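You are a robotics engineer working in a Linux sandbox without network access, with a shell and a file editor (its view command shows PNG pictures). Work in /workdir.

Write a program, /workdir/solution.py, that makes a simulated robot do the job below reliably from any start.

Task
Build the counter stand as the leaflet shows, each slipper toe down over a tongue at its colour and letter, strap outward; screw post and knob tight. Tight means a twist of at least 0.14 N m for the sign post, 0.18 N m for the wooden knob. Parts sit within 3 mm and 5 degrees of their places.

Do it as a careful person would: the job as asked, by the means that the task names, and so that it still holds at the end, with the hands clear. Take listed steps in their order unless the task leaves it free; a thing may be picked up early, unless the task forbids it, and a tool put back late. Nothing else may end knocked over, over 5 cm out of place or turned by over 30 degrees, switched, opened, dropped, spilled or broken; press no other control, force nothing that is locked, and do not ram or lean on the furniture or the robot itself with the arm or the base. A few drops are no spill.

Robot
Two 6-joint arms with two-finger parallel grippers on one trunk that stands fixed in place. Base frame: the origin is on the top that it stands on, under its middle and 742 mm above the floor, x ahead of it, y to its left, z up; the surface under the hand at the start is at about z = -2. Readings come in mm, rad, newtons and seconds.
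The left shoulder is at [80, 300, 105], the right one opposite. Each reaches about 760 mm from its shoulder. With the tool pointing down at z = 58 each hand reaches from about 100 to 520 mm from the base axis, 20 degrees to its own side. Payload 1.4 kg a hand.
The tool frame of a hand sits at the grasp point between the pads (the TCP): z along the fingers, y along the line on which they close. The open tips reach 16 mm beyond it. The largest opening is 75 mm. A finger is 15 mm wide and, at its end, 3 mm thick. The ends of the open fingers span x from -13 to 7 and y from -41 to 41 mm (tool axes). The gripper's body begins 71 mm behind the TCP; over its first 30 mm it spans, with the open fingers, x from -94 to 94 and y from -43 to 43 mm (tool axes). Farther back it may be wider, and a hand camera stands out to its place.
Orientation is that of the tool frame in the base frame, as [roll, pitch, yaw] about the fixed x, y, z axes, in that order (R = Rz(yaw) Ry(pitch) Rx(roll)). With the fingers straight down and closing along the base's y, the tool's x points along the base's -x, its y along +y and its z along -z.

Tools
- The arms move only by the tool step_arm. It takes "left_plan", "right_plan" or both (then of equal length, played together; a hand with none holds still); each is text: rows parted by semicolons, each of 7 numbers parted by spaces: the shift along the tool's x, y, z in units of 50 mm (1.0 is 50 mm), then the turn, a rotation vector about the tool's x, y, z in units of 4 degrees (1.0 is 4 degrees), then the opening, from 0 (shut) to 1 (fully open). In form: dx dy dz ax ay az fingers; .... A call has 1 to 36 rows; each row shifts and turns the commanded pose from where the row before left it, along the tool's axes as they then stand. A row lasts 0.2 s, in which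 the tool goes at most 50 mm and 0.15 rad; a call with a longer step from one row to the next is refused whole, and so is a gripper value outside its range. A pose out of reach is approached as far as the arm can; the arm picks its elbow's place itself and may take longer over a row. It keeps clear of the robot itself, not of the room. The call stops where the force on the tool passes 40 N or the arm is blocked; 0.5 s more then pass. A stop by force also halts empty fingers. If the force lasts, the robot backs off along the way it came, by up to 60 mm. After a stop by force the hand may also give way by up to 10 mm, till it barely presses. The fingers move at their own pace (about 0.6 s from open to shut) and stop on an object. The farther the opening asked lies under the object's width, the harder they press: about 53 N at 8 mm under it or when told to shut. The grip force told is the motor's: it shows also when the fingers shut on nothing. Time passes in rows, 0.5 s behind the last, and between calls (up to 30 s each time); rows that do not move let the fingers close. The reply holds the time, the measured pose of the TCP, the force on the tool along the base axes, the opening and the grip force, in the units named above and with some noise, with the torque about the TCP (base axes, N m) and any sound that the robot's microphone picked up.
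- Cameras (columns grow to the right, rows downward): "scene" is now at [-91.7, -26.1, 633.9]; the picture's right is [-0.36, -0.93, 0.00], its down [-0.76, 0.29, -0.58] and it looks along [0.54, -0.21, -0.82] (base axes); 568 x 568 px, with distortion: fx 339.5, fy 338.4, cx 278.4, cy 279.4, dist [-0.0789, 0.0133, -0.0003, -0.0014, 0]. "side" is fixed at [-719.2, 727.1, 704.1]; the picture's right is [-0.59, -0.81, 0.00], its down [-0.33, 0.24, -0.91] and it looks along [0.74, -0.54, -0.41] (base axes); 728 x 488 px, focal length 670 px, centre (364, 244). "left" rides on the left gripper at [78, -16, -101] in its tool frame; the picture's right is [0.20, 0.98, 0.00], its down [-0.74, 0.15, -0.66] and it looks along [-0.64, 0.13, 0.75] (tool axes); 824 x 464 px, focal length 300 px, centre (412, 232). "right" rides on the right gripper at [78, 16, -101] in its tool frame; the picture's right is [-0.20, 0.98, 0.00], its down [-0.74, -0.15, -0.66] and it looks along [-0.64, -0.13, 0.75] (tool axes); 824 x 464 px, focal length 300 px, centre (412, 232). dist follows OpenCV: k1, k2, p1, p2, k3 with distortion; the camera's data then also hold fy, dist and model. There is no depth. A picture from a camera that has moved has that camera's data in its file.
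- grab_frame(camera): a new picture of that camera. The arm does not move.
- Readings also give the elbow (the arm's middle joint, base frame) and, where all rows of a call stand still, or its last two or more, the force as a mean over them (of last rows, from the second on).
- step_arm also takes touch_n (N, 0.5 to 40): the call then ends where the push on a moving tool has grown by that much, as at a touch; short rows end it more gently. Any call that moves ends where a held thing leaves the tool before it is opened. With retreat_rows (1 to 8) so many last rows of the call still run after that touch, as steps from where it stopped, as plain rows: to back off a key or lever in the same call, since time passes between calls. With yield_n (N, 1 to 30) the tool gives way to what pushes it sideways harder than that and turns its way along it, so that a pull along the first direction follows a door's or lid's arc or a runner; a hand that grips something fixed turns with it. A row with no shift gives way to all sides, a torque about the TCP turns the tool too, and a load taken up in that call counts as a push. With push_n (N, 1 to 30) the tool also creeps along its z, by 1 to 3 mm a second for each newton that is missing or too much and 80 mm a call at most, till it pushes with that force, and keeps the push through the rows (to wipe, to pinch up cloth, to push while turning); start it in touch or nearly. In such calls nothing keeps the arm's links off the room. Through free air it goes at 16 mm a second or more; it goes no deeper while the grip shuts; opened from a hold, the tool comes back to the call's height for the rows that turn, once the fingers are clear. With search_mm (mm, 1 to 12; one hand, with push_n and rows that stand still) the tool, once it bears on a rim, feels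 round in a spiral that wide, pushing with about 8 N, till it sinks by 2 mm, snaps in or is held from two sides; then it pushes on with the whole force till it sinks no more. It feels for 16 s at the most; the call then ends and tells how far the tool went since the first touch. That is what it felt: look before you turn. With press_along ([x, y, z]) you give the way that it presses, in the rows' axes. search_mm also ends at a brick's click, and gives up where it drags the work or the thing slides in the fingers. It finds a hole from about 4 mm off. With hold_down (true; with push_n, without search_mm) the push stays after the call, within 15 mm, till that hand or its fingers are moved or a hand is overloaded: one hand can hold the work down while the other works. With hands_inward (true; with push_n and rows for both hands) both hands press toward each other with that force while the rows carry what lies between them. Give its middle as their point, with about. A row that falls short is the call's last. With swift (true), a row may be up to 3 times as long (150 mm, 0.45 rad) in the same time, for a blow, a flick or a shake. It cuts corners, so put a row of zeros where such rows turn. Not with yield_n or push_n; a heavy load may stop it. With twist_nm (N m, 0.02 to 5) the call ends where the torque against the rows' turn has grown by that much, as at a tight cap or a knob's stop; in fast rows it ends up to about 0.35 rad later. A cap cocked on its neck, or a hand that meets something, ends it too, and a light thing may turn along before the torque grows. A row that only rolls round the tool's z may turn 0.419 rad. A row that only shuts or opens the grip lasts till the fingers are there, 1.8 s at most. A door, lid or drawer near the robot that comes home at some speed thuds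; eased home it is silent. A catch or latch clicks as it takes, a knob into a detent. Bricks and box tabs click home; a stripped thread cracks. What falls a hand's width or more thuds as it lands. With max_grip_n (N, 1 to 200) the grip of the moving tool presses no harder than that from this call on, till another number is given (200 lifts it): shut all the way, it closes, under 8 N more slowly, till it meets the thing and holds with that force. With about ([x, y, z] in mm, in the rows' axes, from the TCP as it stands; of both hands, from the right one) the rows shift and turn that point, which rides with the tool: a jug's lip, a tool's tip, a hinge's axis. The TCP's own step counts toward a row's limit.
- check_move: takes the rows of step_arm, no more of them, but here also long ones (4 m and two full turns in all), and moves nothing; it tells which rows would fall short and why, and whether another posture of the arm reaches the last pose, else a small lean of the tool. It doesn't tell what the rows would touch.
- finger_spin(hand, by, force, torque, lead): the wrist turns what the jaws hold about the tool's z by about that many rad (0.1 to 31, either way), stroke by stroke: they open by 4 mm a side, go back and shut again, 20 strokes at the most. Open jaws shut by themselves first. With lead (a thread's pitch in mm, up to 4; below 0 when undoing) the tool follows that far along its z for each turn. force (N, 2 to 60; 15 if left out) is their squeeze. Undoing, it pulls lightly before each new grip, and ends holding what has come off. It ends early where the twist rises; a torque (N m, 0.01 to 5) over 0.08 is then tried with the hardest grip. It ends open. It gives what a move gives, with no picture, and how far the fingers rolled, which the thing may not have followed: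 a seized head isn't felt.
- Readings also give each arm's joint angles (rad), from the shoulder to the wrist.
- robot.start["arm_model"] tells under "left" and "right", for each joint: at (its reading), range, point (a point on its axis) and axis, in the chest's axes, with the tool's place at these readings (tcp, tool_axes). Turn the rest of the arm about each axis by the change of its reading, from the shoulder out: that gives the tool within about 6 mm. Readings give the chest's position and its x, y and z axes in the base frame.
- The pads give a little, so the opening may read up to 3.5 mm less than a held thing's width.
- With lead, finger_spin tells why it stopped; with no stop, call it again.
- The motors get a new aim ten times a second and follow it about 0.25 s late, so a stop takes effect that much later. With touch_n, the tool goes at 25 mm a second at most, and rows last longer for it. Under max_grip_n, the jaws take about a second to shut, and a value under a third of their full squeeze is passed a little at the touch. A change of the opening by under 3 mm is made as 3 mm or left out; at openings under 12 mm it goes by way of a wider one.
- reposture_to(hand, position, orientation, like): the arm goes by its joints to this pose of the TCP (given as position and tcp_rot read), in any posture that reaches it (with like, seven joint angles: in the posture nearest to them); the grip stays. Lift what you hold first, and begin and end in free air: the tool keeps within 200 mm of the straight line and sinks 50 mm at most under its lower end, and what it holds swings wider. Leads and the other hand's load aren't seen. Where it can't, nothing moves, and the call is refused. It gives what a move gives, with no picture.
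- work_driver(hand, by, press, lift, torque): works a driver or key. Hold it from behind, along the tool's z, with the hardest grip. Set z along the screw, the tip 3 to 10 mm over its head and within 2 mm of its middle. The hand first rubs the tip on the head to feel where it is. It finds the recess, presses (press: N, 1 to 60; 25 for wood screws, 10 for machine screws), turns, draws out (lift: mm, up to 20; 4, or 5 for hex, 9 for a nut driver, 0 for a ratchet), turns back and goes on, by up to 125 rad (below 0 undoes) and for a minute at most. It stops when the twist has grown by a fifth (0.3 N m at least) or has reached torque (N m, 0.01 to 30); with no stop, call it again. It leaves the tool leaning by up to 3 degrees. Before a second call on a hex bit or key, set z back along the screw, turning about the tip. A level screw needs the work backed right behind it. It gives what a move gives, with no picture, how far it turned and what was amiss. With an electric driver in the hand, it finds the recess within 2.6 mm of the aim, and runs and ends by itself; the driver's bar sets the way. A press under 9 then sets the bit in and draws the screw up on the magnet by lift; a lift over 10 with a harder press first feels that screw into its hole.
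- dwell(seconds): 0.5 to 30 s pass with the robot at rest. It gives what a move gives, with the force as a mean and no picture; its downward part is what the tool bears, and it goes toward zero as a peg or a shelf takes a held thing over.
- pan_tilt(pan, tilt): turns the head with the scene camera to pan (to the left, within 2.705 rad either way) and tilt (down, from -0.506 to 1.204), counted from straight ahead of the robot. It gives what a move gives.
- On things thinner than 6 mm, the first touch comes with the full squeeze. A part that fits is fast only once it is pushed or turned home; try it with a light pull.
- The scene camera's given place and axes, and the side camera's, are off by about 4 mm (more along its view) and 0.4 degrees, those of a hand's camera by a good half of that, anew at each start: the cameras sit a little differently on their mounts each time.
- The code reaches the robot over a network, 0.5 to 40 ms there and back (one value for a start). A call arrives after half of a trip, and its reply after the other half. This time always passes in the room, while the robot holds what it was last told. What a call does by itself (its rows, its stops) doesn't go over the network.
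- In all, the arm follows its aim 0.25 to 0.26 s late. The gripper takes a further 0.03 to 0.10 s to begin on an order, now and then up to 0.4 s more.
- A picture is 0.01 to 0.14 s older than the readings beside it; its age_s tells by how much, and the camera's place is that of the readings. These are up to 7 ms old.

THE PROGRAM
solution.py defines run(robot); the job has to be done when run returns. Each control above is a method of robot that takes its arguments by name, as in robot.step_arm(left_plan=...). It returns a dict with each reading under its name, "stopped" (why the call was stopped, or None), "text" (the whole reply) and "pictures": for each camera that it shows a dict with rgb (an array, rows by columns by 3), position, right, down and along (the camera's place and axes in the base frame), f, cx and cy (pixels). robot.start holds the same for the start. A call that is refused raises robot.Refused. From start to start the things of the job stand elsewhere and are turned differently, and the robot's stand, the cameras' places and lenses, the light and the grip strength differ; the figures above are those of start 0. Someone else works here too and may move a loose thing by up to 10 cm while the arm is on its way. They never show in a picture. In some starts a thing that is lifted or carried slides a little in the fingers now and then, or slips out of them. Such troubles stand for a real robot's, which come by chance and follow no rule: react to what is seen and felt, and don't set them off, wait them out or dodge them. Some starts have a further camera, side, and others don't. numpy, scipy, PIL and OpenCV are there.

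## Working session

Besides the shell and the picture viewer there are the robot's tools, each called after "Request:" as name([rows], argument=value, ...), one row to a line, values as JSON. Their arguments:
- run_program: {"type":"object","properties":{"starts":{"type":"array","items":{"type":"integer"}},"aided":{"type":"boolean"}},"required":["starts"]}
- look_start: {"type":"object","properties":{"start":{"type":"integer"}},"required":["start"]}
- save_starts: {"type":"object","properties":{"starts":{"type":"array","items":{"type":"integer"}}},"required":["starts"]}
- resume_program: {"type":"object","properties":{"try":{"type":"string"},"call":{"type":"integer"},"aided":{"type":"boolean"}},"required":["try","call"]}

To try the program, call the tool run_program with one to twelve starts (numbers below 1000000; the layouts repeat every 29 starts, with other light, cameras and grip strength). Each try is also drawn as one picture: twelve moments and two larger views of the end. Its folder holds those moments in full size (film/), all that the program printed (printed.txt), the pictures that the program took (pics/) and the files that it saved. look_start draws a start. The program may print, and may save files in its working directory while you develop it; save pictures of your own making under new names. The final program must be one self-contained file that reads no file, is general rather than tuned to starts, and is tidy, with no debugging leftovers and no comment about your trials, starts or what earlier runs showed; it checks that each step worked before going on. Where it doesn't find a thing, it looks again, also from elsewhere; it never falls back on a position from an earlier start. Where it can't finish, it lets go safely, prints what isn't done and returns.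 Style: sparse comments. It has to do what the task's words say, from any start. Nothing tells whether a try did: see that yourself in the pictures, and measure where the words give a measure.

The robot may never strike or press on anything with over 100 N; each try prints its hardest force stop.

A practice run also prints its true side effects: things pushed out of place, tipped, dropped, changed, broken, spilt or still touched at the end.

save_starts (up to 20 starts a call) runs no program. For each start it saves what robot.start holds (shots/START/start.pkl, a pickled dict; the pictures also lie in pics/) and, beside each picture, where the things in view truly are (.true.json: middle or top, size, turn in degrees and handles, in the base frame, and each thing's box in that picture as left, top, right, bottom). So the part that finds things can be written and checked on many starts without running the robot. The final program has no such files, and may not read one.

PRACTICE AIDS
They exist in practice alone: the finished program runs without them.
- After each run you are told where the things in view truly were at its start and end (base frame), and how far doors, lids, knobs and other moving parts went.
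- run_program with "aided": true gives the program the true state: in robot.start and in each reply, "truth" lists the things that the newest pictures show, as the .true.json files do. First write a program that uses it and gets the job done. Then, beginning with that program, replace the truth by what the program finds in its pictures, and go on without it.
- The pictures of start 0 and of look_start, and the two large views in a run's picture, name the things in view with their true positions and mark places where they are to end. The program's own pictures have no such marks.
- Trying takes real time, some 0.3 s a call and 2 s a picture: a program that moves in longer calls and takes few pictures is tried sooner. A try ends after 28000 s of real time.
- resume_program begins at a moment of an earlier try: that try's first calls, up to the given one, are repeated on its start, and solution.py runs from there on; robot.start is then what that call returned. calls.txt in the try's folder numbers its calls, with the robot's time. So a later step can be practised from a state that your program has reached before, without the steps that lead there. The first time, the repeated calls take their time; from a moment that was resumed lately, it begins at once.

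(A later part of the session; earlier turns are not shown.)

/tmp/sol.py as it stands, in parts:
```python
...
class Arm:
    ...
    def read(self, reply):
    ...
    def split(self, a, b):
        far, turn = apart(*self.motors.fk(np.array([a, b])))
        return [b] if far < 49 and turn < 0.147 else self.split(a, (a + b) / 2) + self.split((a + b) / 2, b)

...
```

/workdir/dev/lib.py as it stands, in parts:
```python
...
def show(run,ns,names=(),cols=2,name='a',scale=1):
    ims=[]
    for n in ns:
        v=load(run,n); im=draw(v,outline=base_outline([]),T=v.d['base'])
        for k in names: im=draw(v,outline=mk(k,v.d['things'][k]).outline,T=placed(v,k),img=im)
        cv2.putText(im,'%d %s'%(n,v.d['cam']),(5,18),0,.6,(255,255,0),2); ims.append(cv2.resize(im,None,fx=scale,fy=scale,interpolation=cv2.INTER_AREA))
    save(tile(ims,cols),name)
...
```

```bash
cd /workdir; grep -h "stroke\|SCREW\|sign off" runs/054_start212/log.txt | cut -c1-140 | awk '{ if ($0 !~ /None/) print }'; cat dev/plan.py | sed -n 75,162p
```

```text
1060.1 SCREW left [-0.71 0.00 -0.71] -0.71 -138.00 -258.00 -213.00 5.50
1244.5 stroke 3.66 0.17 stopped in row 10 55.15 23.30 [0.09 -0.55 -0.04] [-0.9 1.6 0.7]
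1267.4 stroke 3.82 0.28 stopped in row 11 10.58 22.90 [0.11 -0.13 -0.23] [-2.8 3.5 -3.2]
1273.0 stroke 3.82 0.19 stopped in row 4  0.06 23.80 [0.16 0.01 -0.05] [-3.0 1.9 -1.7]
1340.6 sign off -0.91 0.00
1391.0 SCREW left [-0.97 0.00 -0.26] -0.97 -138.00 -258.00 -183.00 247.50
1663.5 stroke 5.68 0.21 stopped in row 11 60.95 29.50 [-0.01 -0.01 -0.07] [-1.00 0.80 -0.50]
1672.9 stroke 5.85 0.32 stopped in row 9  9.34 29.10 [0.17 0.12 0.10] [-0.90 0.20 0.00]
1678.2 stroke 5.85 0.32 stopped in row 3  0.50 29.30 [0.24 0.11 -0.01] [0.5 2.9 -0.6]
1682.6 stroke 5.85 0.23 stopped in row 3  -0.25 29.50 [0.10 0.01 -0.01] [0.1 3.7 0.7]
1688.6 sign off -6.08 0.00
1701.7 sign off -0.86 0.90
1701.7 SCREW left [-0.97 0.00 -0.26] -0.97 -138.00 -258.00 -183.00 239.98
1714.9 stroke 0.00 0.21 stopped in row 3  3.05 29.30 [-0.04 0.05 -0.14] [-1.3 3.6 -0.3]
1720.2 stroke 0.16 0.32 stopped in row 5  1.98 29.40 [0.21 0.06 -0.01] [0.3 2.2 -0.4]
1724.8 stroke 0.16 0.32 stopped in row 3  0.44 29.50 [0.28 0.12 0.11] [1.5 1.4 0.2]
1729.6 stroke 0.16 0.23 stopped in row 3  0.24 29.50 [0.21 0.05 0.03] [-0.8 3.6 -0.2]
1744.0 sign off -6.16 0.00
1760.5 sign off -0.39 0.49
1760.5 SCREW left [-0.97 0.00 -0.26] -0.97 -138.00 -258.00 -183.00 240.13
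1772.3 stroke 0.00 0.21 stopped in row 4  5.52 29.30 [0.06 -0.05 -0.21] [-1.8 6.0 -0.5]
1778.1 stroke 0.16 0.32 stopped in row 5  3.13 29.50 [0.15 0.06 -0.05] [0.1 5.2 0.1]
1782.8 stroke 0.16 0.32 stopped in row 3  0.52 29.30 [0.24 -0.04 0.13] [0.8 1.6 -0.4]
1787.0 stroke 0.16 0.23 stopped in row 3  0.19 29.10 [0.14 0.06 -0.02] [-1.5 4.0 -0.3]
    return r + 20 * (np.arange(len(r)) == 14)


class Space:
    """What one arm, with what it holds, has to keep clear of."""
    rng = np.random.default_rng(0)

    def __init__(self, chain, hand, solids, other, floor, barred):
        self.chain, self.hand, self.solids, self.other, self.floor, self.barred = chain, hand, solids, other, floor, barred
        self.column = drum(pose(p=chain.foot), 70, -20, 150)
        self.middles = np.array([s[0][:3, 3] for s in solids])
        self.sizes = np.array([[np.linalg.norm(s[1])] for s in solids])

    def gaps(self, q, cap=60.0):
        """For each posture, each ball's distance to the nearest thing, followed by its height over the table."""
        P, r = arm_balls(self.chain, np.atleast_2d(q), self.hand)
        d = np.full(P.shape[:2], float(cap))
        flat, radii, best = P.reshape(-1, 3), np.tile(r, len(P)), d.reshape(-1)
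        lo, hi = (flat - radii[:, None]).min(0) - cap, (flat + radii[:, None]).max(0) + cap
        for k in np.flatnonzero(((self.middles + self.sizes > lo) & (self.middles - self.sizes < hi)).all(1)):
            off = flat - self.middles[k]
            near = np.flatnonzero(np.einsum("ij,ij->i", off, off) < (self.sizes[k] + radii + cap) ** 2)
            if len(near):
                best[near] = np.minimum(best[near], solid_distance(self.solids[k], flat[near]) - radii[near])
        n = len(self.hand)
        own = (np.linalg.norm(P[:, -n:, None] - P[:, None, :5], axis=-1) - r[:5]).min(2)
        d[:, -n:] = np.minimum(d[:, -n:], np.minimum(own, solid_distance(self.column, P[:, -n:])) - r[-n:])
        if self.other is not None:
            d = np.minimum(d, ball_gaps(P, wary(r), *self.other).min(2) - 6)
        for posture in self.barred:
            d[:, 0] = np.minimum(d[:, 0], travel(q, posture) ** 2 / 150)
        return np.hstack([d, P[..., 2] - self.floor - r])

    def clearance(self, q, cap=60.0):
        return self.gaps(q, cap).min(1)

    def free(self, a, b, margin, ends):
        q = np.linspace(a, b, int(travel(a, b) / 9) + 2)
        need = np.repeat([margin, 2.5 * margin], len(ends[0][1]) // 2)
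        for end, has in ends:
            need = np.minimum(need, has - 1 + 0.12 * travel(q, end)[:, None])
        return all((self.gaps(q[k::4], margin + 1) >= need[k::4]).all() for k in range(min(4, len(q))))

    def path(self, a, b, margin, rounds=500):
        ends = [(q, self.gaps(q)[0]) for q in (a, b)]
        if self.free(a, b, margin, ends):
            return [a, b]
        trees = [([a], [-1]), ([b], [-1])]
        lo = np.maximum(np.minimum(a, b) - [0.7, 0.9, 0.9, 1.0, 0.7, 0.7], self.chain.lo + 0.03)
        hi = np.minimum(np.maximum(a, b) + [0.7, 0.3, 0.7, 0.7, 0.7, 0.7], self.chain.hi - 0.03)

        def grow(tree, goal, steps):
            nodes, parents = tree
            k = int(np.argmin(travel(np.array(nodes), goal)))
            for _ in range(steps):
                far = travel(nodes[k], goal)
                q = nodes[k] + (goal - nodes[k]) * min(1, 90 / max(far, 1e-6))
                if self.chain.ik(self.chain.fk(q))[1] < 0 or not self.free(nodes[k], q, margin, ends):
                    break
                nodes.append(q)
                parents.append(k)
                k = len(nodes) - 1
                if far <= 90:
                    return k, True
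            return k, False

        def branch(tree, k):
            return [] if k < 0 else branch(tree, tree[1][k]) + [tree[0][k]]

        for i in range(rounds):
            one, two = trees[i % 2], trees[1 - i % 2]
            k, _ = grow(one, self.rng.uniform(lo, hi), 3)
            m, met = grow(two, one[0][k], 40)
            if met:
                way = branch(one, k) + branch(two, m)[::-1]
                return self.shorten(way[::-1] if i % 2 else way, margin, ends)
        return None

    def shorten(self, way, margin, ends):
        out, i = [way[0]], 0
        while i < len(way) - 1:
            i = next((j for j in range(len(way) - 1, i + 1, -1) if self.free(way[i], way[j], margin, ends)), i + 1)
            out.append(way[i])
        return out


def travel(a, b):
    return np.linalg.norm((a - b) * [480, 450, 380, 240, 180, 110], axis=-1)
```

```bash
cd /workdir; awk '$1+0>=1470 && $1+0<=1600' runs/054_start215/log.txt | grep -v " seek \|  base " | cut -c1-150 | head -70
```

```text
1470.9   pic 766 left the sign
1470.9   pic 767 right the sign
1470.9   sight sign left True 137 0.96 10 [-0.69 -0.14 -0.22 0.17 0.00 0.63 -0.17] 1.80
1470.9   sight sign right True 132 0.87 10 [0.10 0.62 0.42 -0.14 0.10 -0.31 0.04] 1.65
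1470.9 MOUNTED sign [-0.60 0.27 -0.09 -0.05 0.08 0.23]
1470.9 sign off -90.78 0.00
1475.0   pic 770 right the sign
1475.0   sight sign right True 144 0.94 6 [0.07 -0.15 -0.63 0.10 0.02 0.02 -0.18] 1.68
1480.3 closed 19.40 20 56.60 [-0.7 -0.3 -2.4] [-0.14 -0.66 -0.26 -0.13 0.18 -0.25]
1487.7   pic 777 left the sign
1487.7   pic 778 right the sign
1487.7   sight sign left True 140 0.95 12 [-0.08 -0.12 0.03 0.05 -0.11 0.84 -0.25] 0.38
1487.7   sight sign right True 144 0.92 6 [0.55 0.42 0.54 -0.11 -0.09 -0.06 -0.21] 2.03
1487.7 MOUNTED sign [0.21 0.18 0.16 -0.05 -0.11 0.78]
1487.7 sign off -44.59 0.00
1494.2   pic 781 right the sign
1494.2   sight sign right True 142 0.93 7 [-0.18 -0.59 0.16 0.13 0.04 -0.26 -0.10] 2.08
1499.5 closed 19.60 20 56.40 [-0.7 1.2 -1.9] [-0.08 0.81 -0.42 -0.22 0.23 -0.14]
1505.3   pic 788 left the sign
1505.3   pic 789 right the sign
1505.3   sight sign left True 127 0.98 14 [-0.00 -0.11 -0.18 -0.02 0.08 0.27 -0.14] 0.14
1505.3   sight sign right True 132 0.92 7 [1.01 0.17 0.45 -0.17 -0.05 -0.03 -0.36] 3.33
1505.3 MOUNTED sign [0.53 0.07 -0.07 -0.15 0.08 0.25]
1505.3 sign off -21.92 0.00
1509.3   pic 792 left the sign
1509.3   sight sign left True 111 0.91 7 [-0.05 -0.45 0.56 0.32 -0.03 0.70 -0.57] 9.23
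1514.8 closed 19.10 20 55.80 [-4.5 1.1 -2.5] [-5.2 -0.2 -1.1 0.2 -0.0 0.7]
1520.9   pic 799 left the sign
1520.9   pic 800 right the sign
1520.9   sight sign left True 111 0.64 22 [-0.1 -0.9 0.3 -0.0 0.3 -7.6 -0.2] 6.16
1520.9   sight sign right True 122 0.96 9 [0.2 0.6 -0.2 -0.0 -0.2 -1.6 -0.1] 11.12
1520.9 MOUNTED sign [0.1 0.2 -0.1 -0.0 -0.0 -8.8]
1520.9 sign off -9.37 6.00
1524.3   pic 803 left the sign
1524.3   sight sign left True 115 0.60 7 [-0.41 0.13 0.14 -0.15 0.12 0.33 -0.11] 2.88
1529.8 closed 19.40 20 55.70 [-4.2 -0.4 -2.6] [-5.1 0.0 -1.7 0.1 -0.0 0.5]
1536.2   pic 810 left the sign
1536.2   pic 811 right the sign
1536.2   sight sign left False 89 0.43 22 [-0.3 1.6 -0.6 -0.4 0.8 5.3 -0.0] 2.88
1536.2   sight sign right True 126 0.97 23 [0.5 -0.3 0.2 0.0 0.0 -14.6 -0.3] 14.66
1536.2 MOUNTED sign [0.3 -0.2 0.1 0.0 0.0 -14.5]
1536.2 sign off -9.86 6.00
1540.4 DESYNC left [7.4 -11.3 -40.5 29.3 5.4 26.0] 6.98 0.02
1541.1   pic 815 left the sign
1541.1   sight sign left True 115 0.58 7 [0.24 -0.30 0.77 -0.01 0.04 -0.27 0.08] 1.67
1544.9 closed 19.40 20 55.90 [-0.8 -0.7 -1.5] [-1.9 0.1 -0.9 0.1 -0.2 0.3]
1551.3   pic 821 left the sign
1551.3   pic 822 right the sign
1551.3   sight sign left False 115 0.20 22 [0.15 -0.47 -0.25 0.03 0.19 -0.25 0.01] 1.67
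1551.3   sight sign right True 126 0.97 23 [0.1 -0.2 -0.1 -0.0 0.1 -14.7 -0.1] 13.73
1551.3 MOUNTED sign [0.1 -0.1 -0.1 -0.0 0.1 -14.6]
1551.3 sign off -9.76 6.00
1554.7   pic 825 left the sign
1554.7   sight sign left True 115 0.59 7 [-0.37 0.66 -0.33 0.06 0.04 -0.26 0.01] 1.52
1559.7 closed 19.40 20 55.20 [-0.4 -1.7 -0.7] [0.55 -0.20 -0.21 0.04 0.39 -0.48]
1566.2   pic 832 left the sign
1566.2   pic 833 right the sign
1566.2   sight sign left False 115 0.31 21 [0.2 -0.4 0.1 0.0 0.2 -5.2 0.1] 1.52
1566.2   sight sign right True 128 0.95 23 [0.2 -0.0 0.0 -0.0 -0.1 -14.7 -0.1] 13.80
1566.2 MOUNTED sign [0.2 0.0 0.0 -0.0 -0.0 -14.6]
1566.2 sign off -9.77 6.00
1569.7   pic 836 left the sign
1569.7   sight sign left True 115 0.85 7 [0.8 -2.1 0.2 0.1 0.0 1.9 -0.7] 28.01
1573.4 closed 19.40 20 56.20 [-0.3 -0.1 -1.8] [-0.47 -0.70 -0.77 0.13 -0.06 -0.00]
1579.4   pic 842 left the sign
1579.4   pic 843 right the sign
1579.4   sight sign left False 114 0.29 21 [0.3 -1.2 -0.4 0.1 0.4 2.2 -0.1] 28.01
1579.4   sight sign right True 126 0.96 23 [0.0 0.4 -0.1 -0.1 0.0 -15.2 0.0] 15.00
1579.4 MOUNTED sign [0.1 0.3 -0.1 -0.1 0.0 -15.1]
1579.4 CHECKPOINT 843 
```

```bash
cd /workdir/dev; cat lib.py | sed -n 1,103p; cat t15.py; cat spy.py; cat tboot.py; cat mkcp.py build.sh
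```

```text
import os,sys,pickle,glob,time
for _f in 'geo kin plan vis models parts see arm scout carry job'.split():
    _p=f'/workdir/dev/{_f}.py'
    if os.path.exists(_p): exec(compile(open(_p).read(),_p,'exec'))
from PIL import Image
np.set_printoptions(precision=2,suppress=True,linewidth=170)
def save(a,name='a'):
    Image.fromarray(np.clip(a,0,255).astype(np.uint8)).save(f'/workdir/v/{name}.jpg',quality=92)
def tile(ims,cols):
    h=max(i.shape[0] for i in ims);w=max(i.shape[1] for i in ims)
    M=np.zeros(((len(ims)+cols-1)//cols*h,cols*w,3),np.uint8)
    for k,i in enumerate(ims):
        if i.ndim==2: i=np.dstack([i]*3)
        M[k//cols*h:k//cols*h+i.shape[0],k%cols*w:k%cols*w+i.shape[1]]=np.clip(i,0,255)
    return M
def tget(tr,n): return [t for t in tr if n in t['name']]
def tpose(t): return pose(rz(t['yaw']*DEG),t['centre'])
def draw(v,fit=None,k=0,C=None,outline=None,T=None,S=1,img=None,col=(0,255,0)):
    im=cv2.resize(np.clip(v.rgb*np.where(v.hidden,.8,1)[...,None],0,255).astype(np.uint8),None,fx=S,fy=S,interpolation=cv2.INTER_CUBIC) if img is None else img
    C=v.T if C is None else C
    if T is None and fit is not None: T=fit.T
    def dots(uv,c):
        for u in np.clip((uv+.5)*S-.5,-99,9999): cv2.circle(im,tuple(u.round().astype(int)),1 if S>1 else 0,c,-1)
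    if outline:
        M=inv(C)@T
        for g in outline(inv(M)[:3,3]): dots(v.pixels(at(M,g[1])),col)
    if fit is not None: dots(fit.hits,(255,0,0))
    return im
def rdir(run): return sorted(glob.glob(f'/workdir/runs/{run}*'),key=len)[0]
def load(run,n=None):
    f=run if n is None else rdir(run)+f'/views/{n:04d}.pkl'
    d=pickle.load(open(f,'rb')); d['pic']['rgb']=cv2.imdecode(d['pic']['rgb'],1)
    v=View(d['pic'],d['cast']); v.T=d['T']; v.d=d; v.n=int(f[-8:-4])
    if d['cam']!='scene':
        a=d['arms'][d['cam']]
        for h in hand_hulls(1 if d['cam']=='right' else -1,a['gap']): v.hide(at(inv(a['mount']),h))
    return v
def tagged(run,tag):
    return [f for f in sorted(glob.glob(rdir(run)+'/views/*.pkl')) if tag in pickle.load(open(f,'rb'))['tag']]
def sends(run):
    f=open(rdir(run)+'/sends.pkl','rb'); S=[]
    while True:
        try: S.append(pickle.load(f))
        except EOFError: return S
def plot(series,w=400,h=260,title=''):
    im=np.full((h,w,3),255,np.uint8); X=np.concatenate([s[0] for s in series]);Y=np.concatenate([s[1] for s in series])
    x0,x1,y0,y1=X.min(),X.max()+1e-9,Y.min(),Y.max()+1e-9
    f=lambda x,y:(int(30+(x-x0)/(x1-x0)*(w-40)),int(h-18-(y-y0)/(y1-y0)*(h-36)))
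    if y0<0<y1: cv2.line(im,f(x0,0),f(x1,0),(180,180,180))
    for k,s in enumerate(series):
        for x,y in zip(*s[:2]): cv2.circle(im,f(x,y),2,[(255,0,0),(0,0,255),(0,160,0),(200,120,0),(160,0,160),(0,160,160)][k%6],-1)
    for t,p in ((title,(w//3,12)),('%.3g'%y1,(0,20)),('%.3g'%y0,(0,h-20)),('%.3g'%x0,(25,h-3)),('%.3g'%x1,(w-45,h-3))): cv2.putText(im,t,p,0,.38,(0,0,0))
    return im

_TH={}
def mk(k,s):
    if k not in _TH: _TH[k]=Rack([]) if k=='rack' else Tongue(k) if 'tongue' in k else Slipper(k,k.split()[0]) if ' ' in k else globals()[k.capitalize()]()
    t=_TH[k]
    if s.get('foot'): t.shape(t.model(t.colour,s['foot']))
    return t
def placed(v,k):
    s=v.d['things'][k]; return v.d['arms'][s['hand']]['T']@s['grip'] if s['hand'] else s['T']
def show(run,ns,names=(),cols=2,name='a',scale=1):
    ims=[]
    for n in ns:
        v=load(run,n); im=draw(v,outline=base_outline([]),T=v.d['base'])
        for k in names: im=draw(v,outline=mk(k,v.d['things'][k]).outline,T=placed(v,k),img=im)
        cv2.putText(im,'%d %s'%(n,v.d['cam']),(5,18),0,.6,(255,255,0),2); ims.append(cv2.resize(im,None,fx=scale,fy=scale,interpolation=cv2.INTER_AREA))
    save(tile(ims,cols),name)
def zoom(run,ns,names,centre,half=70,S=4,cols=2,name='a',raw=False):
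    ims=[]
    for n in ns:
        v=load(run,n); im=draw(v,S=S) if raw else draw(v,outline=base_outline([]),T=v.d['base'],S=S)
        for k in names: im=draw(v,outline=mk(k,v.d['things'][k]).outline,T=placed(v,k),img=im,S=S)
        c=np.clip(v.project(centre(v)).round().astype(int),half,[v.w-half,v.h-half])
        im=im[(c[1]-half)*S:(c[1]+half)*S,(c[0]-half)*S:(c[0]+half)*S].copy()
        cv2.putText(im,'%d %s'%(n,v.d['cam']),(5,18),0,.6,(255,255,0),2); ims.append(im)
    save(tile(ims,cols),name)
def cpload(run,n): return pickle.load(open(rdir(run)+f'/cp{n}.pkl','rb'))
def rigat(run,n):
    d=cpload(run,n); st=pickle.load(open('/workdir/shots/0/start.pkl','rb'))
    class R: start=st; Refused=KeyError
    rig=Rig(R); vars(rig.cal).update(d['cal']); vars(rig).update(d['rig'])
    for a,s in zip(rig.arms,d['arms']): vars(a.drive).update(s.pop('drive')); vars(a).update(s); a.set_limits(); a.chain.stance=a.stance()
    for k,s in d['things'].items():
        kind,hand=s.pop('kind'),s.pop('hand'); t=rig.things[k]; seats=s.pop('seats'); s.pop('misses',0); vars(t).update(s)
        if kind=='Slipper': t.wear(t.foot)
        if kind=='Rack': t.fill({rig.things[n]:T for n,T in seats.items()})
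        if hand: t.hand=rig.arms[hand=='right']; t.hand.held=t
    job=Job(rig); job.tongues,job.slippers=({k:rig.things[n] for k,n in d.items()} for d in getattr(rig,'jobstate',({},{})))
    return rig,job

def rigview(run,n,_c={}):
    if run not in _c: _c[run]=rigat(run,max(int(os.path.basename(f)[2:-4]) for f in glob.glob(rdir(run)+'/cp*.pkl')))
    rig,job=_c[run]; v=load(run,n); d=v.d
    class A: pass
    arms={}
    for a in rig.arms:
        x=arms[a.name]=A(); s=d['arms'][a.name]; x.name=a.name; x.T=s['T']; x.b=arm_balls(a.chain,s['q'],hand_balls(s['gap']))
    for k,s in d['things'].items():
        t=rig.things[k]; t.T,t.grip,t.hand,t.lost=s['T'],s['grip'],arms.get(s['hand']),False
    if d['cam']!='scene': v.arm=arms[d['cam']]; v.balls=arms['left' if d['cam']=='right' else 'right'].b
    return rig,job,v
def run(robot):
    rig = restore(robot) if '_CP' in globals() else Rig(robot)
    job = Job(rig); done = getattr(rig, 'done', 0); th = rig.things
    job.tongues, job.slippers = ({k: th[n] for k, n in d.items()} for d in getattr(rig, 'jobstate', ({}, {})))
    for i, (name, step, a) in enumerate(job.steps()):
        if i < done: continue
        rig.tag, rig.done, rig.jobstate = name, i, [{k: t.name for k, t in d.items()} for d in (job.tongues, job.slippers)]
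        checkpoint(rig, '%s cpu %d' % (name, time.process_time()))
        reason = job.attempt(step, a)
        if i > 5 and i != 7: true(rig, name.split()[1] if i > 13 or i == 6 else name.split()[3])
        if reason: print('STOP', name, reason); break
    job.clear_hands(); note('END'); true(rig)
from lib import *
import re
run=sys.argv[1]; L=open(rdir(run)+'/log.txt').read()
ns=[(int(m[1]),m[2],m[3]) for m in re.finditer(r'pic (\d+) (\w+) SPY (.*)',L)]
prev=None; rows=[]
for n,cam,tag in ns:
    rig,job,v=rigview(run,n); B=v.d['base']
    hid=v.hidden.astype(np.uint8); C=at(inv(v.T),v.balls[0])
    for uv,c,r in zip(v.pixels(C),C,v.balls[1]):
        if c[2]>40 and np.abs(uv).max()<3000: cv2.circle(hid,uv.astype(int).tolist(),int(v.f[0]*(r+8)/c[2]),1,-1)
    v.hidden=hid>0
    if prev is not None and apart(prev.T,v.T)[0]<6:
        both=v.hidden|prev.own; v.own=v.hidden.copy(); out=[]
        for k in range(6):
            s=job.slippers[k]; pr=variance([3,1,3,4,3,6],pose(p=[0,70,12])); v.hidden=prev.hidden=both; v.T=prev.T
            ol=rig.screened(s.outline,G.get(k,s.T),v,[s.name],s.colour)
            f0=Fit(ol,prev,G.get(k,s.T),pr,6); G[k]=f0.T; M=inv(v.T)@f0.T
            (P0,h0,n0,_),(P1,h1,n1,_)=(match_edges(w,M,ol,4) for w in (prev,v))
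            D={tuple(p.round(2)):h for p,h in zip(P0,h0)}; m=[i for i,p in enumerate(P1) if tuple(p.round(2)) in D and p[1]<-20]
            if len(m)<15: out.append(np.nan); continue
            d=np.array([(h1[i]-D[tuple(P1[i].round(2))])@n1[i] for i in m]); A=n1[m]*((82-P1[m,1])/150)[:,None]; x=np.zeros(2)
            for sc in (3,1,.5,.25):
                w=1/(1+((d-A@x)/sc)**2); x=np.linalg.solve(A.T@(A*w[:,None])+np.eye(2)*.5,A.T@(w*d))
            out.append(np.linalg.norm(x)*np.linalg.norm(M[:3,3])/300)
        rows.append((n,tag,out))
    else: G={}; v.own=v.hidden.copy()
    prev=v
pickle.dump(rows,open('/tmp/spy.pkl','wb'))
import collections; S=collections.defaultdict(list)
for n,tag,out in rows:
    mx=np.nanmax(out+[0]); S[tag.split()[0]].append(np.nanmean(out))
    if mx>.45: print(n,tag[:75].ljust(75),' '.join('%4.1f'%o for o in out))
for k,a in S.items(): print(k,len(a),' '.join('%.2f'%x for x in a))
def tframe(rig): return rig.cal.base() @ inv(rig.B0)
def tfind(self, thing):
    if thing.name.startswith('tongue'): raise Trouble('lost tongue')
    t = [t for t in self.robot.truth + (self.robot.start.get('truth') or []) if thing.key in t['name']][0]
    thing.T = shifted(tpose(t), [0, 0, -t['size'][2] / 2]); thing.T[:3, 3] += self.cal.base()[:3, 3] - self.B0[:3, 3]
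Rig.find = tfind
def boot(robot, B=None):
    rig = Rig(robot)
    rig.B0 = shifted(tpose(tget('base')[0]), [0, 0, 8])
    rig.cal.set_base(rig.B0, [8, 8, 4, .03])
    def add(o, key): o.key = key; rig.things[o.name] = o; rig.find(o); return o
    for c, f in PLACES:
        o = add(Slipper(c + ' ' + f, c), c + (' left' if f == 'L' else ' right')); o.foot = f; o.shape(o.model(c, f))
    add(Post(), 'post'); add(Sign(), 'stand sign'); add(Knob(), 'knob')
    ts = tget('tongue'); r = rig.things['rack'] = rack()
    r.T = pose(rz(ts[0]['yaw'] * DEG), np.mean([t['centre'] for t in ts], 0) - 66 * UP)
    for i in range(6):
        o = rig.things['tongue %d' % i] = Tongue('tongue %d' % i); o.T = r.T @ pose(p=[0, -100 + 40 * i, 5])
    o = tget('orange left')[0]['centre']
    rig.fixed['leaflet'] = [box(pose(p=[o[0] + 230, o[1] + 20, 150]), [130, 260, 160]), box(pose(p=[850, 0, 500]), [80, 2000, 600])]
    rig.fixed['block'] = [drum(rig.things['post'].T, 36, -14, 0)]
    for a in rig.arms: a.park()
    for a in rig.arms[::-1]:
        a.fit_mount(); a.jaws(0); a.fit_mount(); rig.calibrate(a, 5)
        if a.name == 'right': a.park()
    for o in rig.things.values(): o.T = shifted(o.T, rig.cal.base()[:3, 3] - rig.B0[:3, 3])
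    return rig
def look_rack(rig):
    r = rig.things['rack']; a = rig.arms[0]; ts = [rig.things['tongue %d' % i] for i in range(6)]
    q, C = a.viewpoints(at(r.T, corners([-20, -110, 20], [20, 110, 125])), 200, 350, 15, 55, count=30000)
    d = at(inv(r.T), C[:, :3, 3])
    a.take_best(q, np.linalg.norm(d, axis=1) + np.abs(d[:, 1]) + .1 * travel(q, a.q), 30); v = a.look()
    rig.sight_base(v); v.T = a.camera()
    f = rig.fit(r, v, r.T, variance([5, 5, 1, .1, .1, 2]), 10); note('rack', f.share, f.x); r.T = f.T
    for i, o in enumerate(ts): o.T = r.T @ pose(p=[0, -100 + 40 * i, 5])
    for o in ts:
        F = [rig.fit(o, v, o.T @ pose(rx(k * DEG), [0, k * .15, 0]), variance([.3, .4, .3, .7, .2, .3]), 4) for k in (-3, 0, 3)]
        f = max(F, key=lambda f: f.met); o.T = f.T; note(o.name, [round(f.share, 2) for f in F], untwist(inv(r.T) @ o.T) * [1, 1, 1, 57, 57, 57])
def off(o, goal): return untwist(inv(goal) @ o.place) * [1, 1, 1, 57, 57, 57]
# python3 mkcp.py RUN N  -> cp.py
import sys,pickle,glob,zlib,base64,cv2
r=min(glob.glob(f'/workdir/runs/{sys.argv[1]}*'),key=len); n=int(sys.argv[2])
d=pickle.load(open(f'{r}/cp{n}.pkl','rb')); d['n']=n; d['pics']={}
for f in sorted(glob.glob(r+'/views/*.pkl')):
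    v=pickle.load(open(f,'rb'))
    if v['cam'] not in d['pics']: d['pics'][v['cam']]=dict(v['pic'],rgb=cv2.imdecode(v['pic']['rgb'],1).shape)
    if {'left','right'}<=set(d['pics']): break
open('/workdir/dev/cp.py','w').write('_CP = %r\n'%base64.b64encode(zlib.compress(pickle.dumps(d))))
cd /workdir/dev; for f in geo kin plan vis models parts see arm scout carry job; do [ -f $f.py ] && { cat $f.py; echo; echo; }; done > ../solution.py; cat devtools.py ttrue.py "$@" >> ../solution.py; echo "run = safe(run)" >> ../solution.py; python3 -m py_compile ../solution.py
```

```bash
cd /workdir/dev; cat devtools.py ttrue.py; python3 -c "
from lib import *
show('054_start215',[792,799,800,803,810,811],['sign'],3,scale=.62)"; awk '$1+0>=1579 && $1+0<=1610' ../runs/054_start215/log.txt | grep -v " seek \|  base " | cut -c1-150 | tail -14
```

```text
# ---- development only ----
import pickle, os, time, traceback
_LOG = open('log.txt', 'w'); _RIG = []
def _f(x):
    if isinstance(x, np.ndarray): return '[' + ' '.join(('%.1f' if np.abs(x).max() > 1.01 else '%.2f') % v for v in x.ravel()) + ']'
    if isinstance(x, (float, np.floating)): return '%.2f' % x
    return str(x)
def note(*a):
    if a[0] == 'TROUBLE' and _RIG: checkpoint(_RIG[0])
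    _LOG.write('%6.1f ' % (_RIG[0].reply['time_s'] if _RIG else 0) + ' '.join(map(_f, a)) + '\n'); _LOG.flush()
    if a[0] in ('seat', 'swung', 'thread', 'stroke', 'sign down', 'SCREW', 'sign off') and JOG and _RIG[0].robot.truth: jog(_RIG[0])
JOG = False
def jog(rig):
    rig.robot.grab_frame(camera='scene'); Y = ['.'] * 6
    if tget('base'): rig.B0 = shifted(tpose(tget('base')[0]), [0, 0, 8])
    for t in tget('slipper'):
        p = at(inv(rig.B0), t['centre']); k = round(heading(p) / DEG / 60) % 6
        Y[k] = '%d' % round((rz(-k * 60 * DEG) @ p)[1] * (1 if k % 2 else -1))
    note('JOG', *Y, rig.B0[:2, 3], round(heading(rig.B0[:3, 0]) / DEG))
class _Count:
    def __init__(s, r): s._r = r; s.n = 0; s.truth = r.start.get('truth'); s.start = r.start; s.Refused = r.Refused
    def __getattr__(s, k):
        f = getattr(s._r, k)
        def g(**a):
            s.n += 1
            r = f(**a)
            if r.get('truth'): s.truth = r['truth']
            for key in r:
                if key not in s.start and not any(w in key for w in ('mean force', 'joints allow', 'taken', 'truth', 'in reach')): note('   reply:', key, r[key])
            return r
        return g
_init = Rig.__init__
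def _init2(self, robot, pics=None):
    robot = _Count(robot)
    if pics: robot.start = dict(robot.start, pictures={k: dict(p, rgb=np.full(p['rgb'], 99, np.uint8)) for k, p in pics.items()})
    _init(self, robot); _RIG[:] = [self]; os.makedirs('views', exist_ok=True); self.tag = ''
Rig.__init__ = _init2
def _record(self, view, pic, arm):
    n = view.n = self.robot.n
    p = dict(pic); p['rgb'] = cv2.imencode('.jpg', p['rgb'], [cv2.IMWRITE_JPEG_QUALITY, 98, cv2.IMWRITE_JPEG_SAMPLING_FACTOR, cv2.IMWRITE_JPEG_SAMPLING_FACTOR_444])[1]
    pickle.dump(dict(pic=p, T=view.T, cam=arm.name if arm else 'scene', base=self.cal.base(), tag=self.tag, truth=self.robot.truth, cast=arm.cast if arm else None,
        arms={a.name: dict(T=a.T, q=a.q, mount=a.mount(), gap=a.gap) for a in self.arms},
        things={k: dict(T=t.T, grip=t.grip, hand=t.hand.name if t.hand else None, foot=getattr(t, 'foot', None)) for k, t in self.things.items()}), open('views/%04d.pkl' % n, 'wb'))
    note('  pic', n, arm.name if arm else 'scene', self.tag)
Rig.record = _record
def tget(n): return [t for t in _RIG[0].robot.truth if n in t['name']]
def tpose(t): return pose(rz(t['yaw'] * DEG), t['centre'])
def safe(f):
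    def g(robot):
        try: f(robot)
        except BaseException:
            t = traceback.format_exc(); note(t); print('CRASH', t[-400:])
    return g
_send = Arm.send; _SENDS = open('sends.pkl', 'wb')
def _send2(self, aims, rest=1, **o):
    a0, r0 = self.aim.copy(), self.reading.copy()
    r = _send(self, aims, rest, **o)
    pickle.dump(dict(arm=self.name, n=self.rig.robot.n, a0=a0, r0=r0, aims=np.array(aims), aim=self.aim, reading=self.reading, F=self.force, M=self.torque, o=o, stop=r, text=self.rig.reply['text'], gap=self.gap), _SENDS); _SENDS.flush()
    return r
Arm.send = _send2

def _state(o, skip): return {k: v for k, v in vars(o).items() if k not in skip}
def checkpoint(rig, label=''):
    d = dict(cal=vars(rig.cal), rig=_state(rig, ('robot', 'cal', 'arms', 'things', 'reply', 'resting', 'views')),
             arms=[dict(_state(a, ('rig', 'chain', 'motors', 'drive', 'blank', 'held')), drive=vars(a.drive)) for a in rig.arms],
             things={k: dict(_state(t, ('outline', 'hand', 'hands', 'grasps', 'widths', 'costs', 'pieces', 'points', 'bulk', 'cloud', 'kinds', 'misses')), kind=type(t).__name__, seats={o.name: T for o, T in t.seats.items()}, hand=t.hand and t.hand.name) for k, t in rig.things.items()})
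    pickle.dump(d, open('cp%d.pkl' % rig.robot.n, 'wb')); note('CHECKPOINT', rig.robot.n, label)
def restore(robot):
    import base64, zlib
    d = pickle.loads(zlib.decompress(base64.b64decode(_CP))); rig = Rig(robot, d['pics']); rig.robot.n = d['n']; rig.robot.truth = rig.robot.truth or []
    vars(rig.cal).update(d['cal']); vars(rig).update(d['rig'])
    for a, s in zip(rig.arms, d['arms']): vars(a.drive).update(s.pop('drive')); vars(a).update(s); a.set_limits(); a.chain.stance = a.stance(); note('restored', a.name, (a.reading - (a.read(robot.start) or a.reading)) * 1000)
    for k, s in d['things'].items():
        kind, hand = s.pop('kind'), s.pop('hand')
        t = rig.things[k]; seats = s.pop('seats'); s.pop('misses', 0)
        vars(t).update(s)
        if kind == 'Slipper': t.wear(t.foot)
        if kind == 'Rack': t.fill({rig.things[n]: T for n, T in seats.items()})
        if hand: t.hand = rig.arms[hand == 'right']; t.hand.held = t
    return rig
def lie(job, k, T):
    s = 1 if PLACES[k][1] == 'R' else -1
    D = inv(job.hanging(k, 0) @ pose(p=[0, -82, -20.7])) @ T
    c, toe, r = at(D, [0, 0, 24]) - [0, 0, 24], at(D, [0, 82, 10]) - [0, 82, 10], rotvec(D[:3, :3]) / DEG
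    return 'mid %.1f %.1f toe %.1f %.1f up %.1f lean %.1f %.1f yaw %.1f' % (c[0] * s, c[2], toe[0] * s, toe[2], -toe[1], r[2] * s, -r[0], r[1] * s)
def truek(job, k):
    rig = job.rig
    if not rig.robot.truth: return ''
    if tget('base'): rig.B0 = shifted(tpose(tget('base')[0]), [0, 0, 8])
    out = []
    for t in (tget('slipper') + tget('tongue')) * hasattr(rig, 'B0'):
        p = rz(-k * 60 * DEG) @ at(inv(rig.B0), t['centre'])
        if np.hypot(p[0] - 85, p[1]) < 30: out.append('%.1f %.1f t%d' % (p[1] * (1 if k % 2 else -1), p[0] - (85.3 if 'slipper' in t['name'] else 82), t['tilt']))
    return ' | '.join(out)
def true(rig, key=''):
    robot = rig.robot
    if not robot.start.get('truth') and not robot.truth: return
    B = rig.cal.base(); rig.call('pan_tilt', pan=heading(B[:3, 3]), tilt=.8); robot.grab_frame(camera='scene')
    if tget('base'): rig.B0 = shifted(tpose(tget('base')[0]), [0, 0, 8])
    for t in tget(key) if hasattr(rig, 'B0') else []:
        p = at(inv(rig.B0), t['centre'])
        if np.hypot(*p[:2]) < 130:
            k = round(heading(p) / DEG / 60) % 6; p = rz(-k * 60 * DEG) @ p if np.hypot(*p[:2]) > 30 else p
            note('TRUE', t['name'], k, p, 'yaw', (t['yaw'] - heading(rig.B0[:3, 0]) / DEG + 15) % 30 - 15, 'tilt', t['tilt'])
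1586.4   sight sign left True 115 0.96 7 [0.5 -1.5 0.3 0.0 0.1 1.8 -0.7] 22.66
1590.1 closed 19.40 20 56.00 [0.2 -0.6 -1.1] [0.4 0.2 -1.2 -0.2 0.2 -0.1]
1595.3   pic 854 left the sign
1595.3   pic 855 right the sign
1595.3   sight sign left False 115 0.44 21 [-0.5 0.5 0.2 -0.1 0.0 -1.1 -0.2] 22.66
1595.3   sight sign right True 82 0.87 31 [-0.9 -1.1 0.1 -0.0 -0.3 -1.0 0.1] 5.00
1595.3 MOUNTED sign [-0.49 -0.65 0.10 0.10 -0.32 -0.95]
1595.3 sign off -0.11 0.94
1595.3 CHECKPOINT 855 the knob cpu 129
1596.6   pic 857 scene the knob
1596.6 TAKE knob right grasp 187 [1.5 2.7 25.9] [-0.31 -0.53 -0.79] 32 cost 8.40 1.00
1609.5   pic 862 scene the knob
1609.5   pic 863 right the knob
1609.5   sight knob right True 134 0.93 29 [-1.2 1.8 0.0 -0.0 0.0 0.9 -0.1] 1.88
```

View /workdir/v/a.jpg

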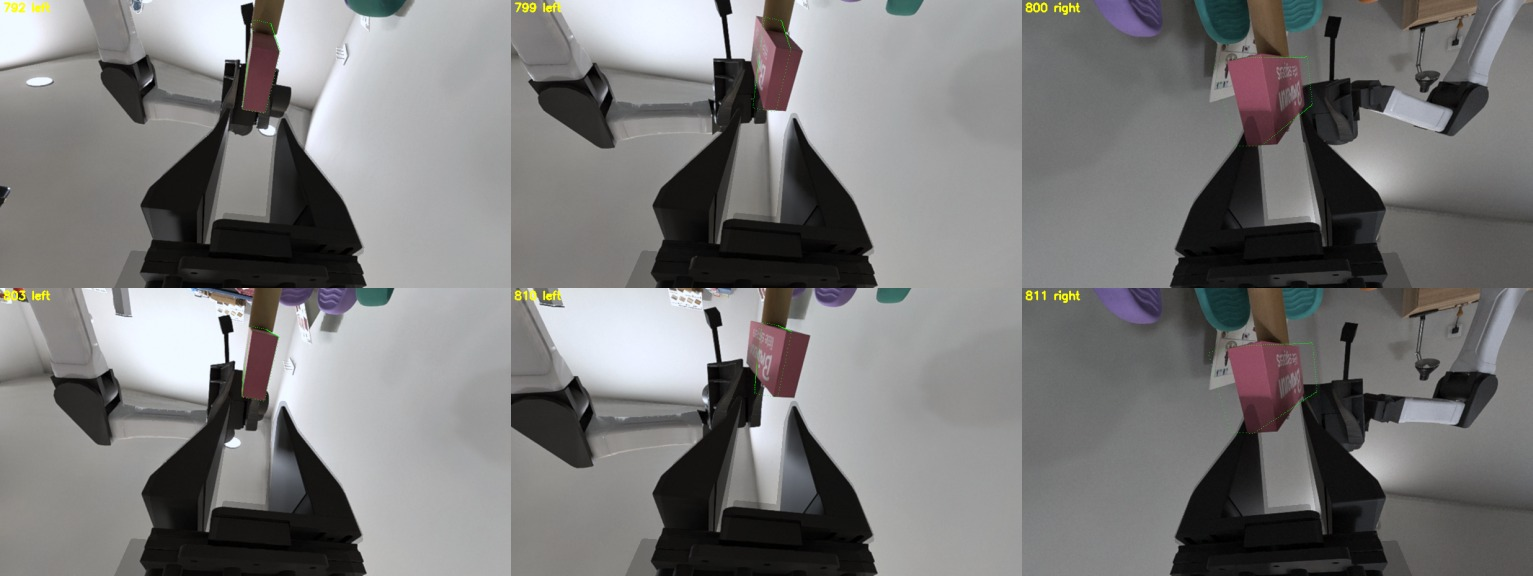

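```bash
cd /workdir; cat > dev/s8.py <<'E'
import glob,re,sys
for r in sorted(sum([glob.glob('/workdir/runs/'+p) for p in sys.argv[1:]],[])):
    L=open(r+'/log.txt').read().split('\n'); out=[]; n=0; d=None; sq=0
    for l in L:
        w=l.split()
        if len(w)<3: continue
        if w[1]=='closed' and float(w[4])>30: sq=float(w[4])
        if w[1]=='SCREW': n+=1; out.append('|z%s'%w[5].strip(']'))
        if w[1]=='stroke' and float(w[3])>.25 and n<=3:
            m=re.search(r'(None|row \d+)\s+(\S+)',l); out.append(('N' if m[1]=='None' else '')+'%.0f'%float(m[2]))
        if w[1]=='MOUNTED' and w[2]=='knob': d='x'
        if w[1]=='MOUNTED' and w[2]=='sign' and d=='x': d=w[-1].strip(']'); break
    if d: print(r[-12:],'grip %.0f'%sq,'shift %5s'%d,' '.join(out))
E
python3 dev/s8.py '04[456]*' '054*' | sort -k5 -n; sed -n 272,292p dev/job.py
```

```text
044_start132 grip 60 shift  -5.4 |z-0.71 11 0 |z-0.26 2 0
054_start212 grip 52 shift  -4.0 |z-0.71 N29 11 |z-0.26 9 0
054_start217 grip 56 shift  -3.3 |z-0.71 14 1 |z-0.26 2 0
044_start121 grip 58 shift  -2.4 |z-0.71 11 1 |z-0.26 4 5
045_start137 grip 50 shift  -1.7 |z-0.71 10 1 |z-0.26 0 2
045_start162 grip 53 shift  -1.7 |z-0.71 12 1 |z-0.26 1 0
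046_start156 grip 52 shift  -1.5 |z-0.71 13 1 |z-0.26 5 1
045_start136 grip 52 shift  -1.4 |z-0.71 10 6 |z-0.26 11 -0
054_start205 grip 58 shift  -1.3 |z-0.71 9 0 |z-0.26 1 8
044_start126 grip 52 shift  -1.0 |z-0.71 13 0 |z-0.26 3 0
046_start181 grip 54 shift -0.94 |z-0.71 14 1 |z-0.26 4 0
044_start120 grip 56 shift -0.81 |z-0.71 13 1 |z-0.26 4 0
054_start215 grip 56 shift -0.61 |z-0.71 6 1 |z-0.26 2 0
044_start118 grip 58 shift  -0.5 |z-0.71 11 4 |z-0.26 4 1
046_start165 grip 52 shift  -0.5 |z-0.71 17 0 |z-0.26 4 0
046_start172 grip 60 shift  -0.5 |z-0.71 13 2 |z-0.26 7 1
046_start166 grip 52 shift -0.47 |z-0.71 11 1 |z-0.26 2 1
045_start134 grip 53 shift -0.44 |z-0.71 11 2 |z-0.26 10 0
045_start140 grip 55 shift -0.37 |z-0.71 14 0 |z-0.26 0 3
054_start213 grip 52 shift -0.33 |z-0.71 12 4 |z-0.26 4 1
045_start139 grip 50 shift -0.25 |z-0.71 15 1 |z-0.26 1 1
044_start116 grip 53 shift -0.22 |z-0.71 11 1 |z-0.26 3 1
046_start158 grip 56 shift -0.13 |z-0.71 16 1 |z-0.26 4 1
044_start122 grip 52 shift -0.11 |z-0.71 N30 N29 12 6 |z-0.26 3 1
045_start143 grip 57 shift  -0.1 |z-0.71 8 7 |z-0.26 11 1
054_start211 grip 54 shift -0.07 |z-0.71 10 1 |z-0.26 1 1
045_start142 grip 50 shift  0.08 |z-0.71 12 0 |z-0.26 3 2
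044_start133 grip 53 shift  0.09 |z-0.71 13 2 |z-0.26 3 0
046_start169 grip 55 shift  0.10 |z-0.71 11 1 |z-0.26 1 1
054_start207 grip 55 shift   0.2 |z-0.71 11 0 |z-0.26 2 1
046_start170 grip 53 shift  0.22 |z-0.71 16 2 |z-0.26 1 0
045_start144 grip 51 shift  0.26 |z-0.71 10 1 |z-0.26 2 1
044_start124 grip 52 shift  0.27 |z-0.71 15 3 |z-0.26 3 0
054_start209 grip 51 shift  0.27 |z-0.71 N29 N29 12 1 |z-0.26 8 10
054_start216 grip 56 shift  0.28 |z-0.71 12 0 |z-0.26 1 2
046_start167 grip 56 shift  0.39 |z-0.71 16 1 |z-0.26 3 1
054_start208 grip 58 shift  0.40 |z-0.71 13 1 |z-0.26 5 1
045_start146 grip 51 shift  0.54 |z-0.71 10 1 |z-0.26 2 1
046_start160 grip 53 shift  0.64 |z-0.71 13 0 |z-0.26 1 0
046_start164 grip 57 shift  0.67 |z-0.71 12 1 |z-0.26 2 1
045_start148 grip 51 shift  0.74 |z-0.71 11 1 |z-0.26 5 1
044_start125 grip 52 shift  0.78 |z-0.71 N29 N29 14 1 |z-0.26 2 1
054_start206 grip 51 shift  0.80 |z-0.71 13 1 |z-0.26 3 1
046_start191 grip 53 shift  0.85 |z-0.71 10 2 |z-0.26 5 1
044_start128 grip 56 shift  0.93 |z-0.71 17 1 |z-0.26 1 0
    def regrasp(self, thing, stages, grasps, widths, costs):
        """Bring up the hand best suited to lead a mounted thing through the stages; gives it, its grasp and its ways."""
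        prices = np.array([[price(arm, thing, T @ grasps, widths, 0) for T in stages] for arm in self.rig.arms])
        total = prices[:, :, 0].sum(1) + costs
        for _ in range(4):
            k, g = np.unravel_index(total.argmin(), total.shape)
            if np.isinf(total[k, g]):
                break
            arm, ways = self.rig.arms[k], prices[k, :, 1, g]
            self.set_jaws(arm, opening(widths[g]))
            with suppress(Blocked):
                self.approach(arm, stages[0] @ grasps[g], ways[0])
                return arm, g, ways
            total[k] += 3 * (np.abs(grasps - grasps[g]).max((1, 2)) < 0.4)
            for arm in self.rig.arms:
                self.get_clear(arm)
        return None

    def seat(self, thing, goal, top, depth, target=None):
        """Tip the hole in the thing's underside onto the pin that ends top above the goal, then set the thing upright."""
        stages = ((1.5, 3, 8, 0, 0), (1.5, -1, 8, 0, 0), (1.5, -2, 8, 0, 0.5), (0, -2, 8, 1.3, 0.5), (0, -3, 0, 0.6, 1),
```

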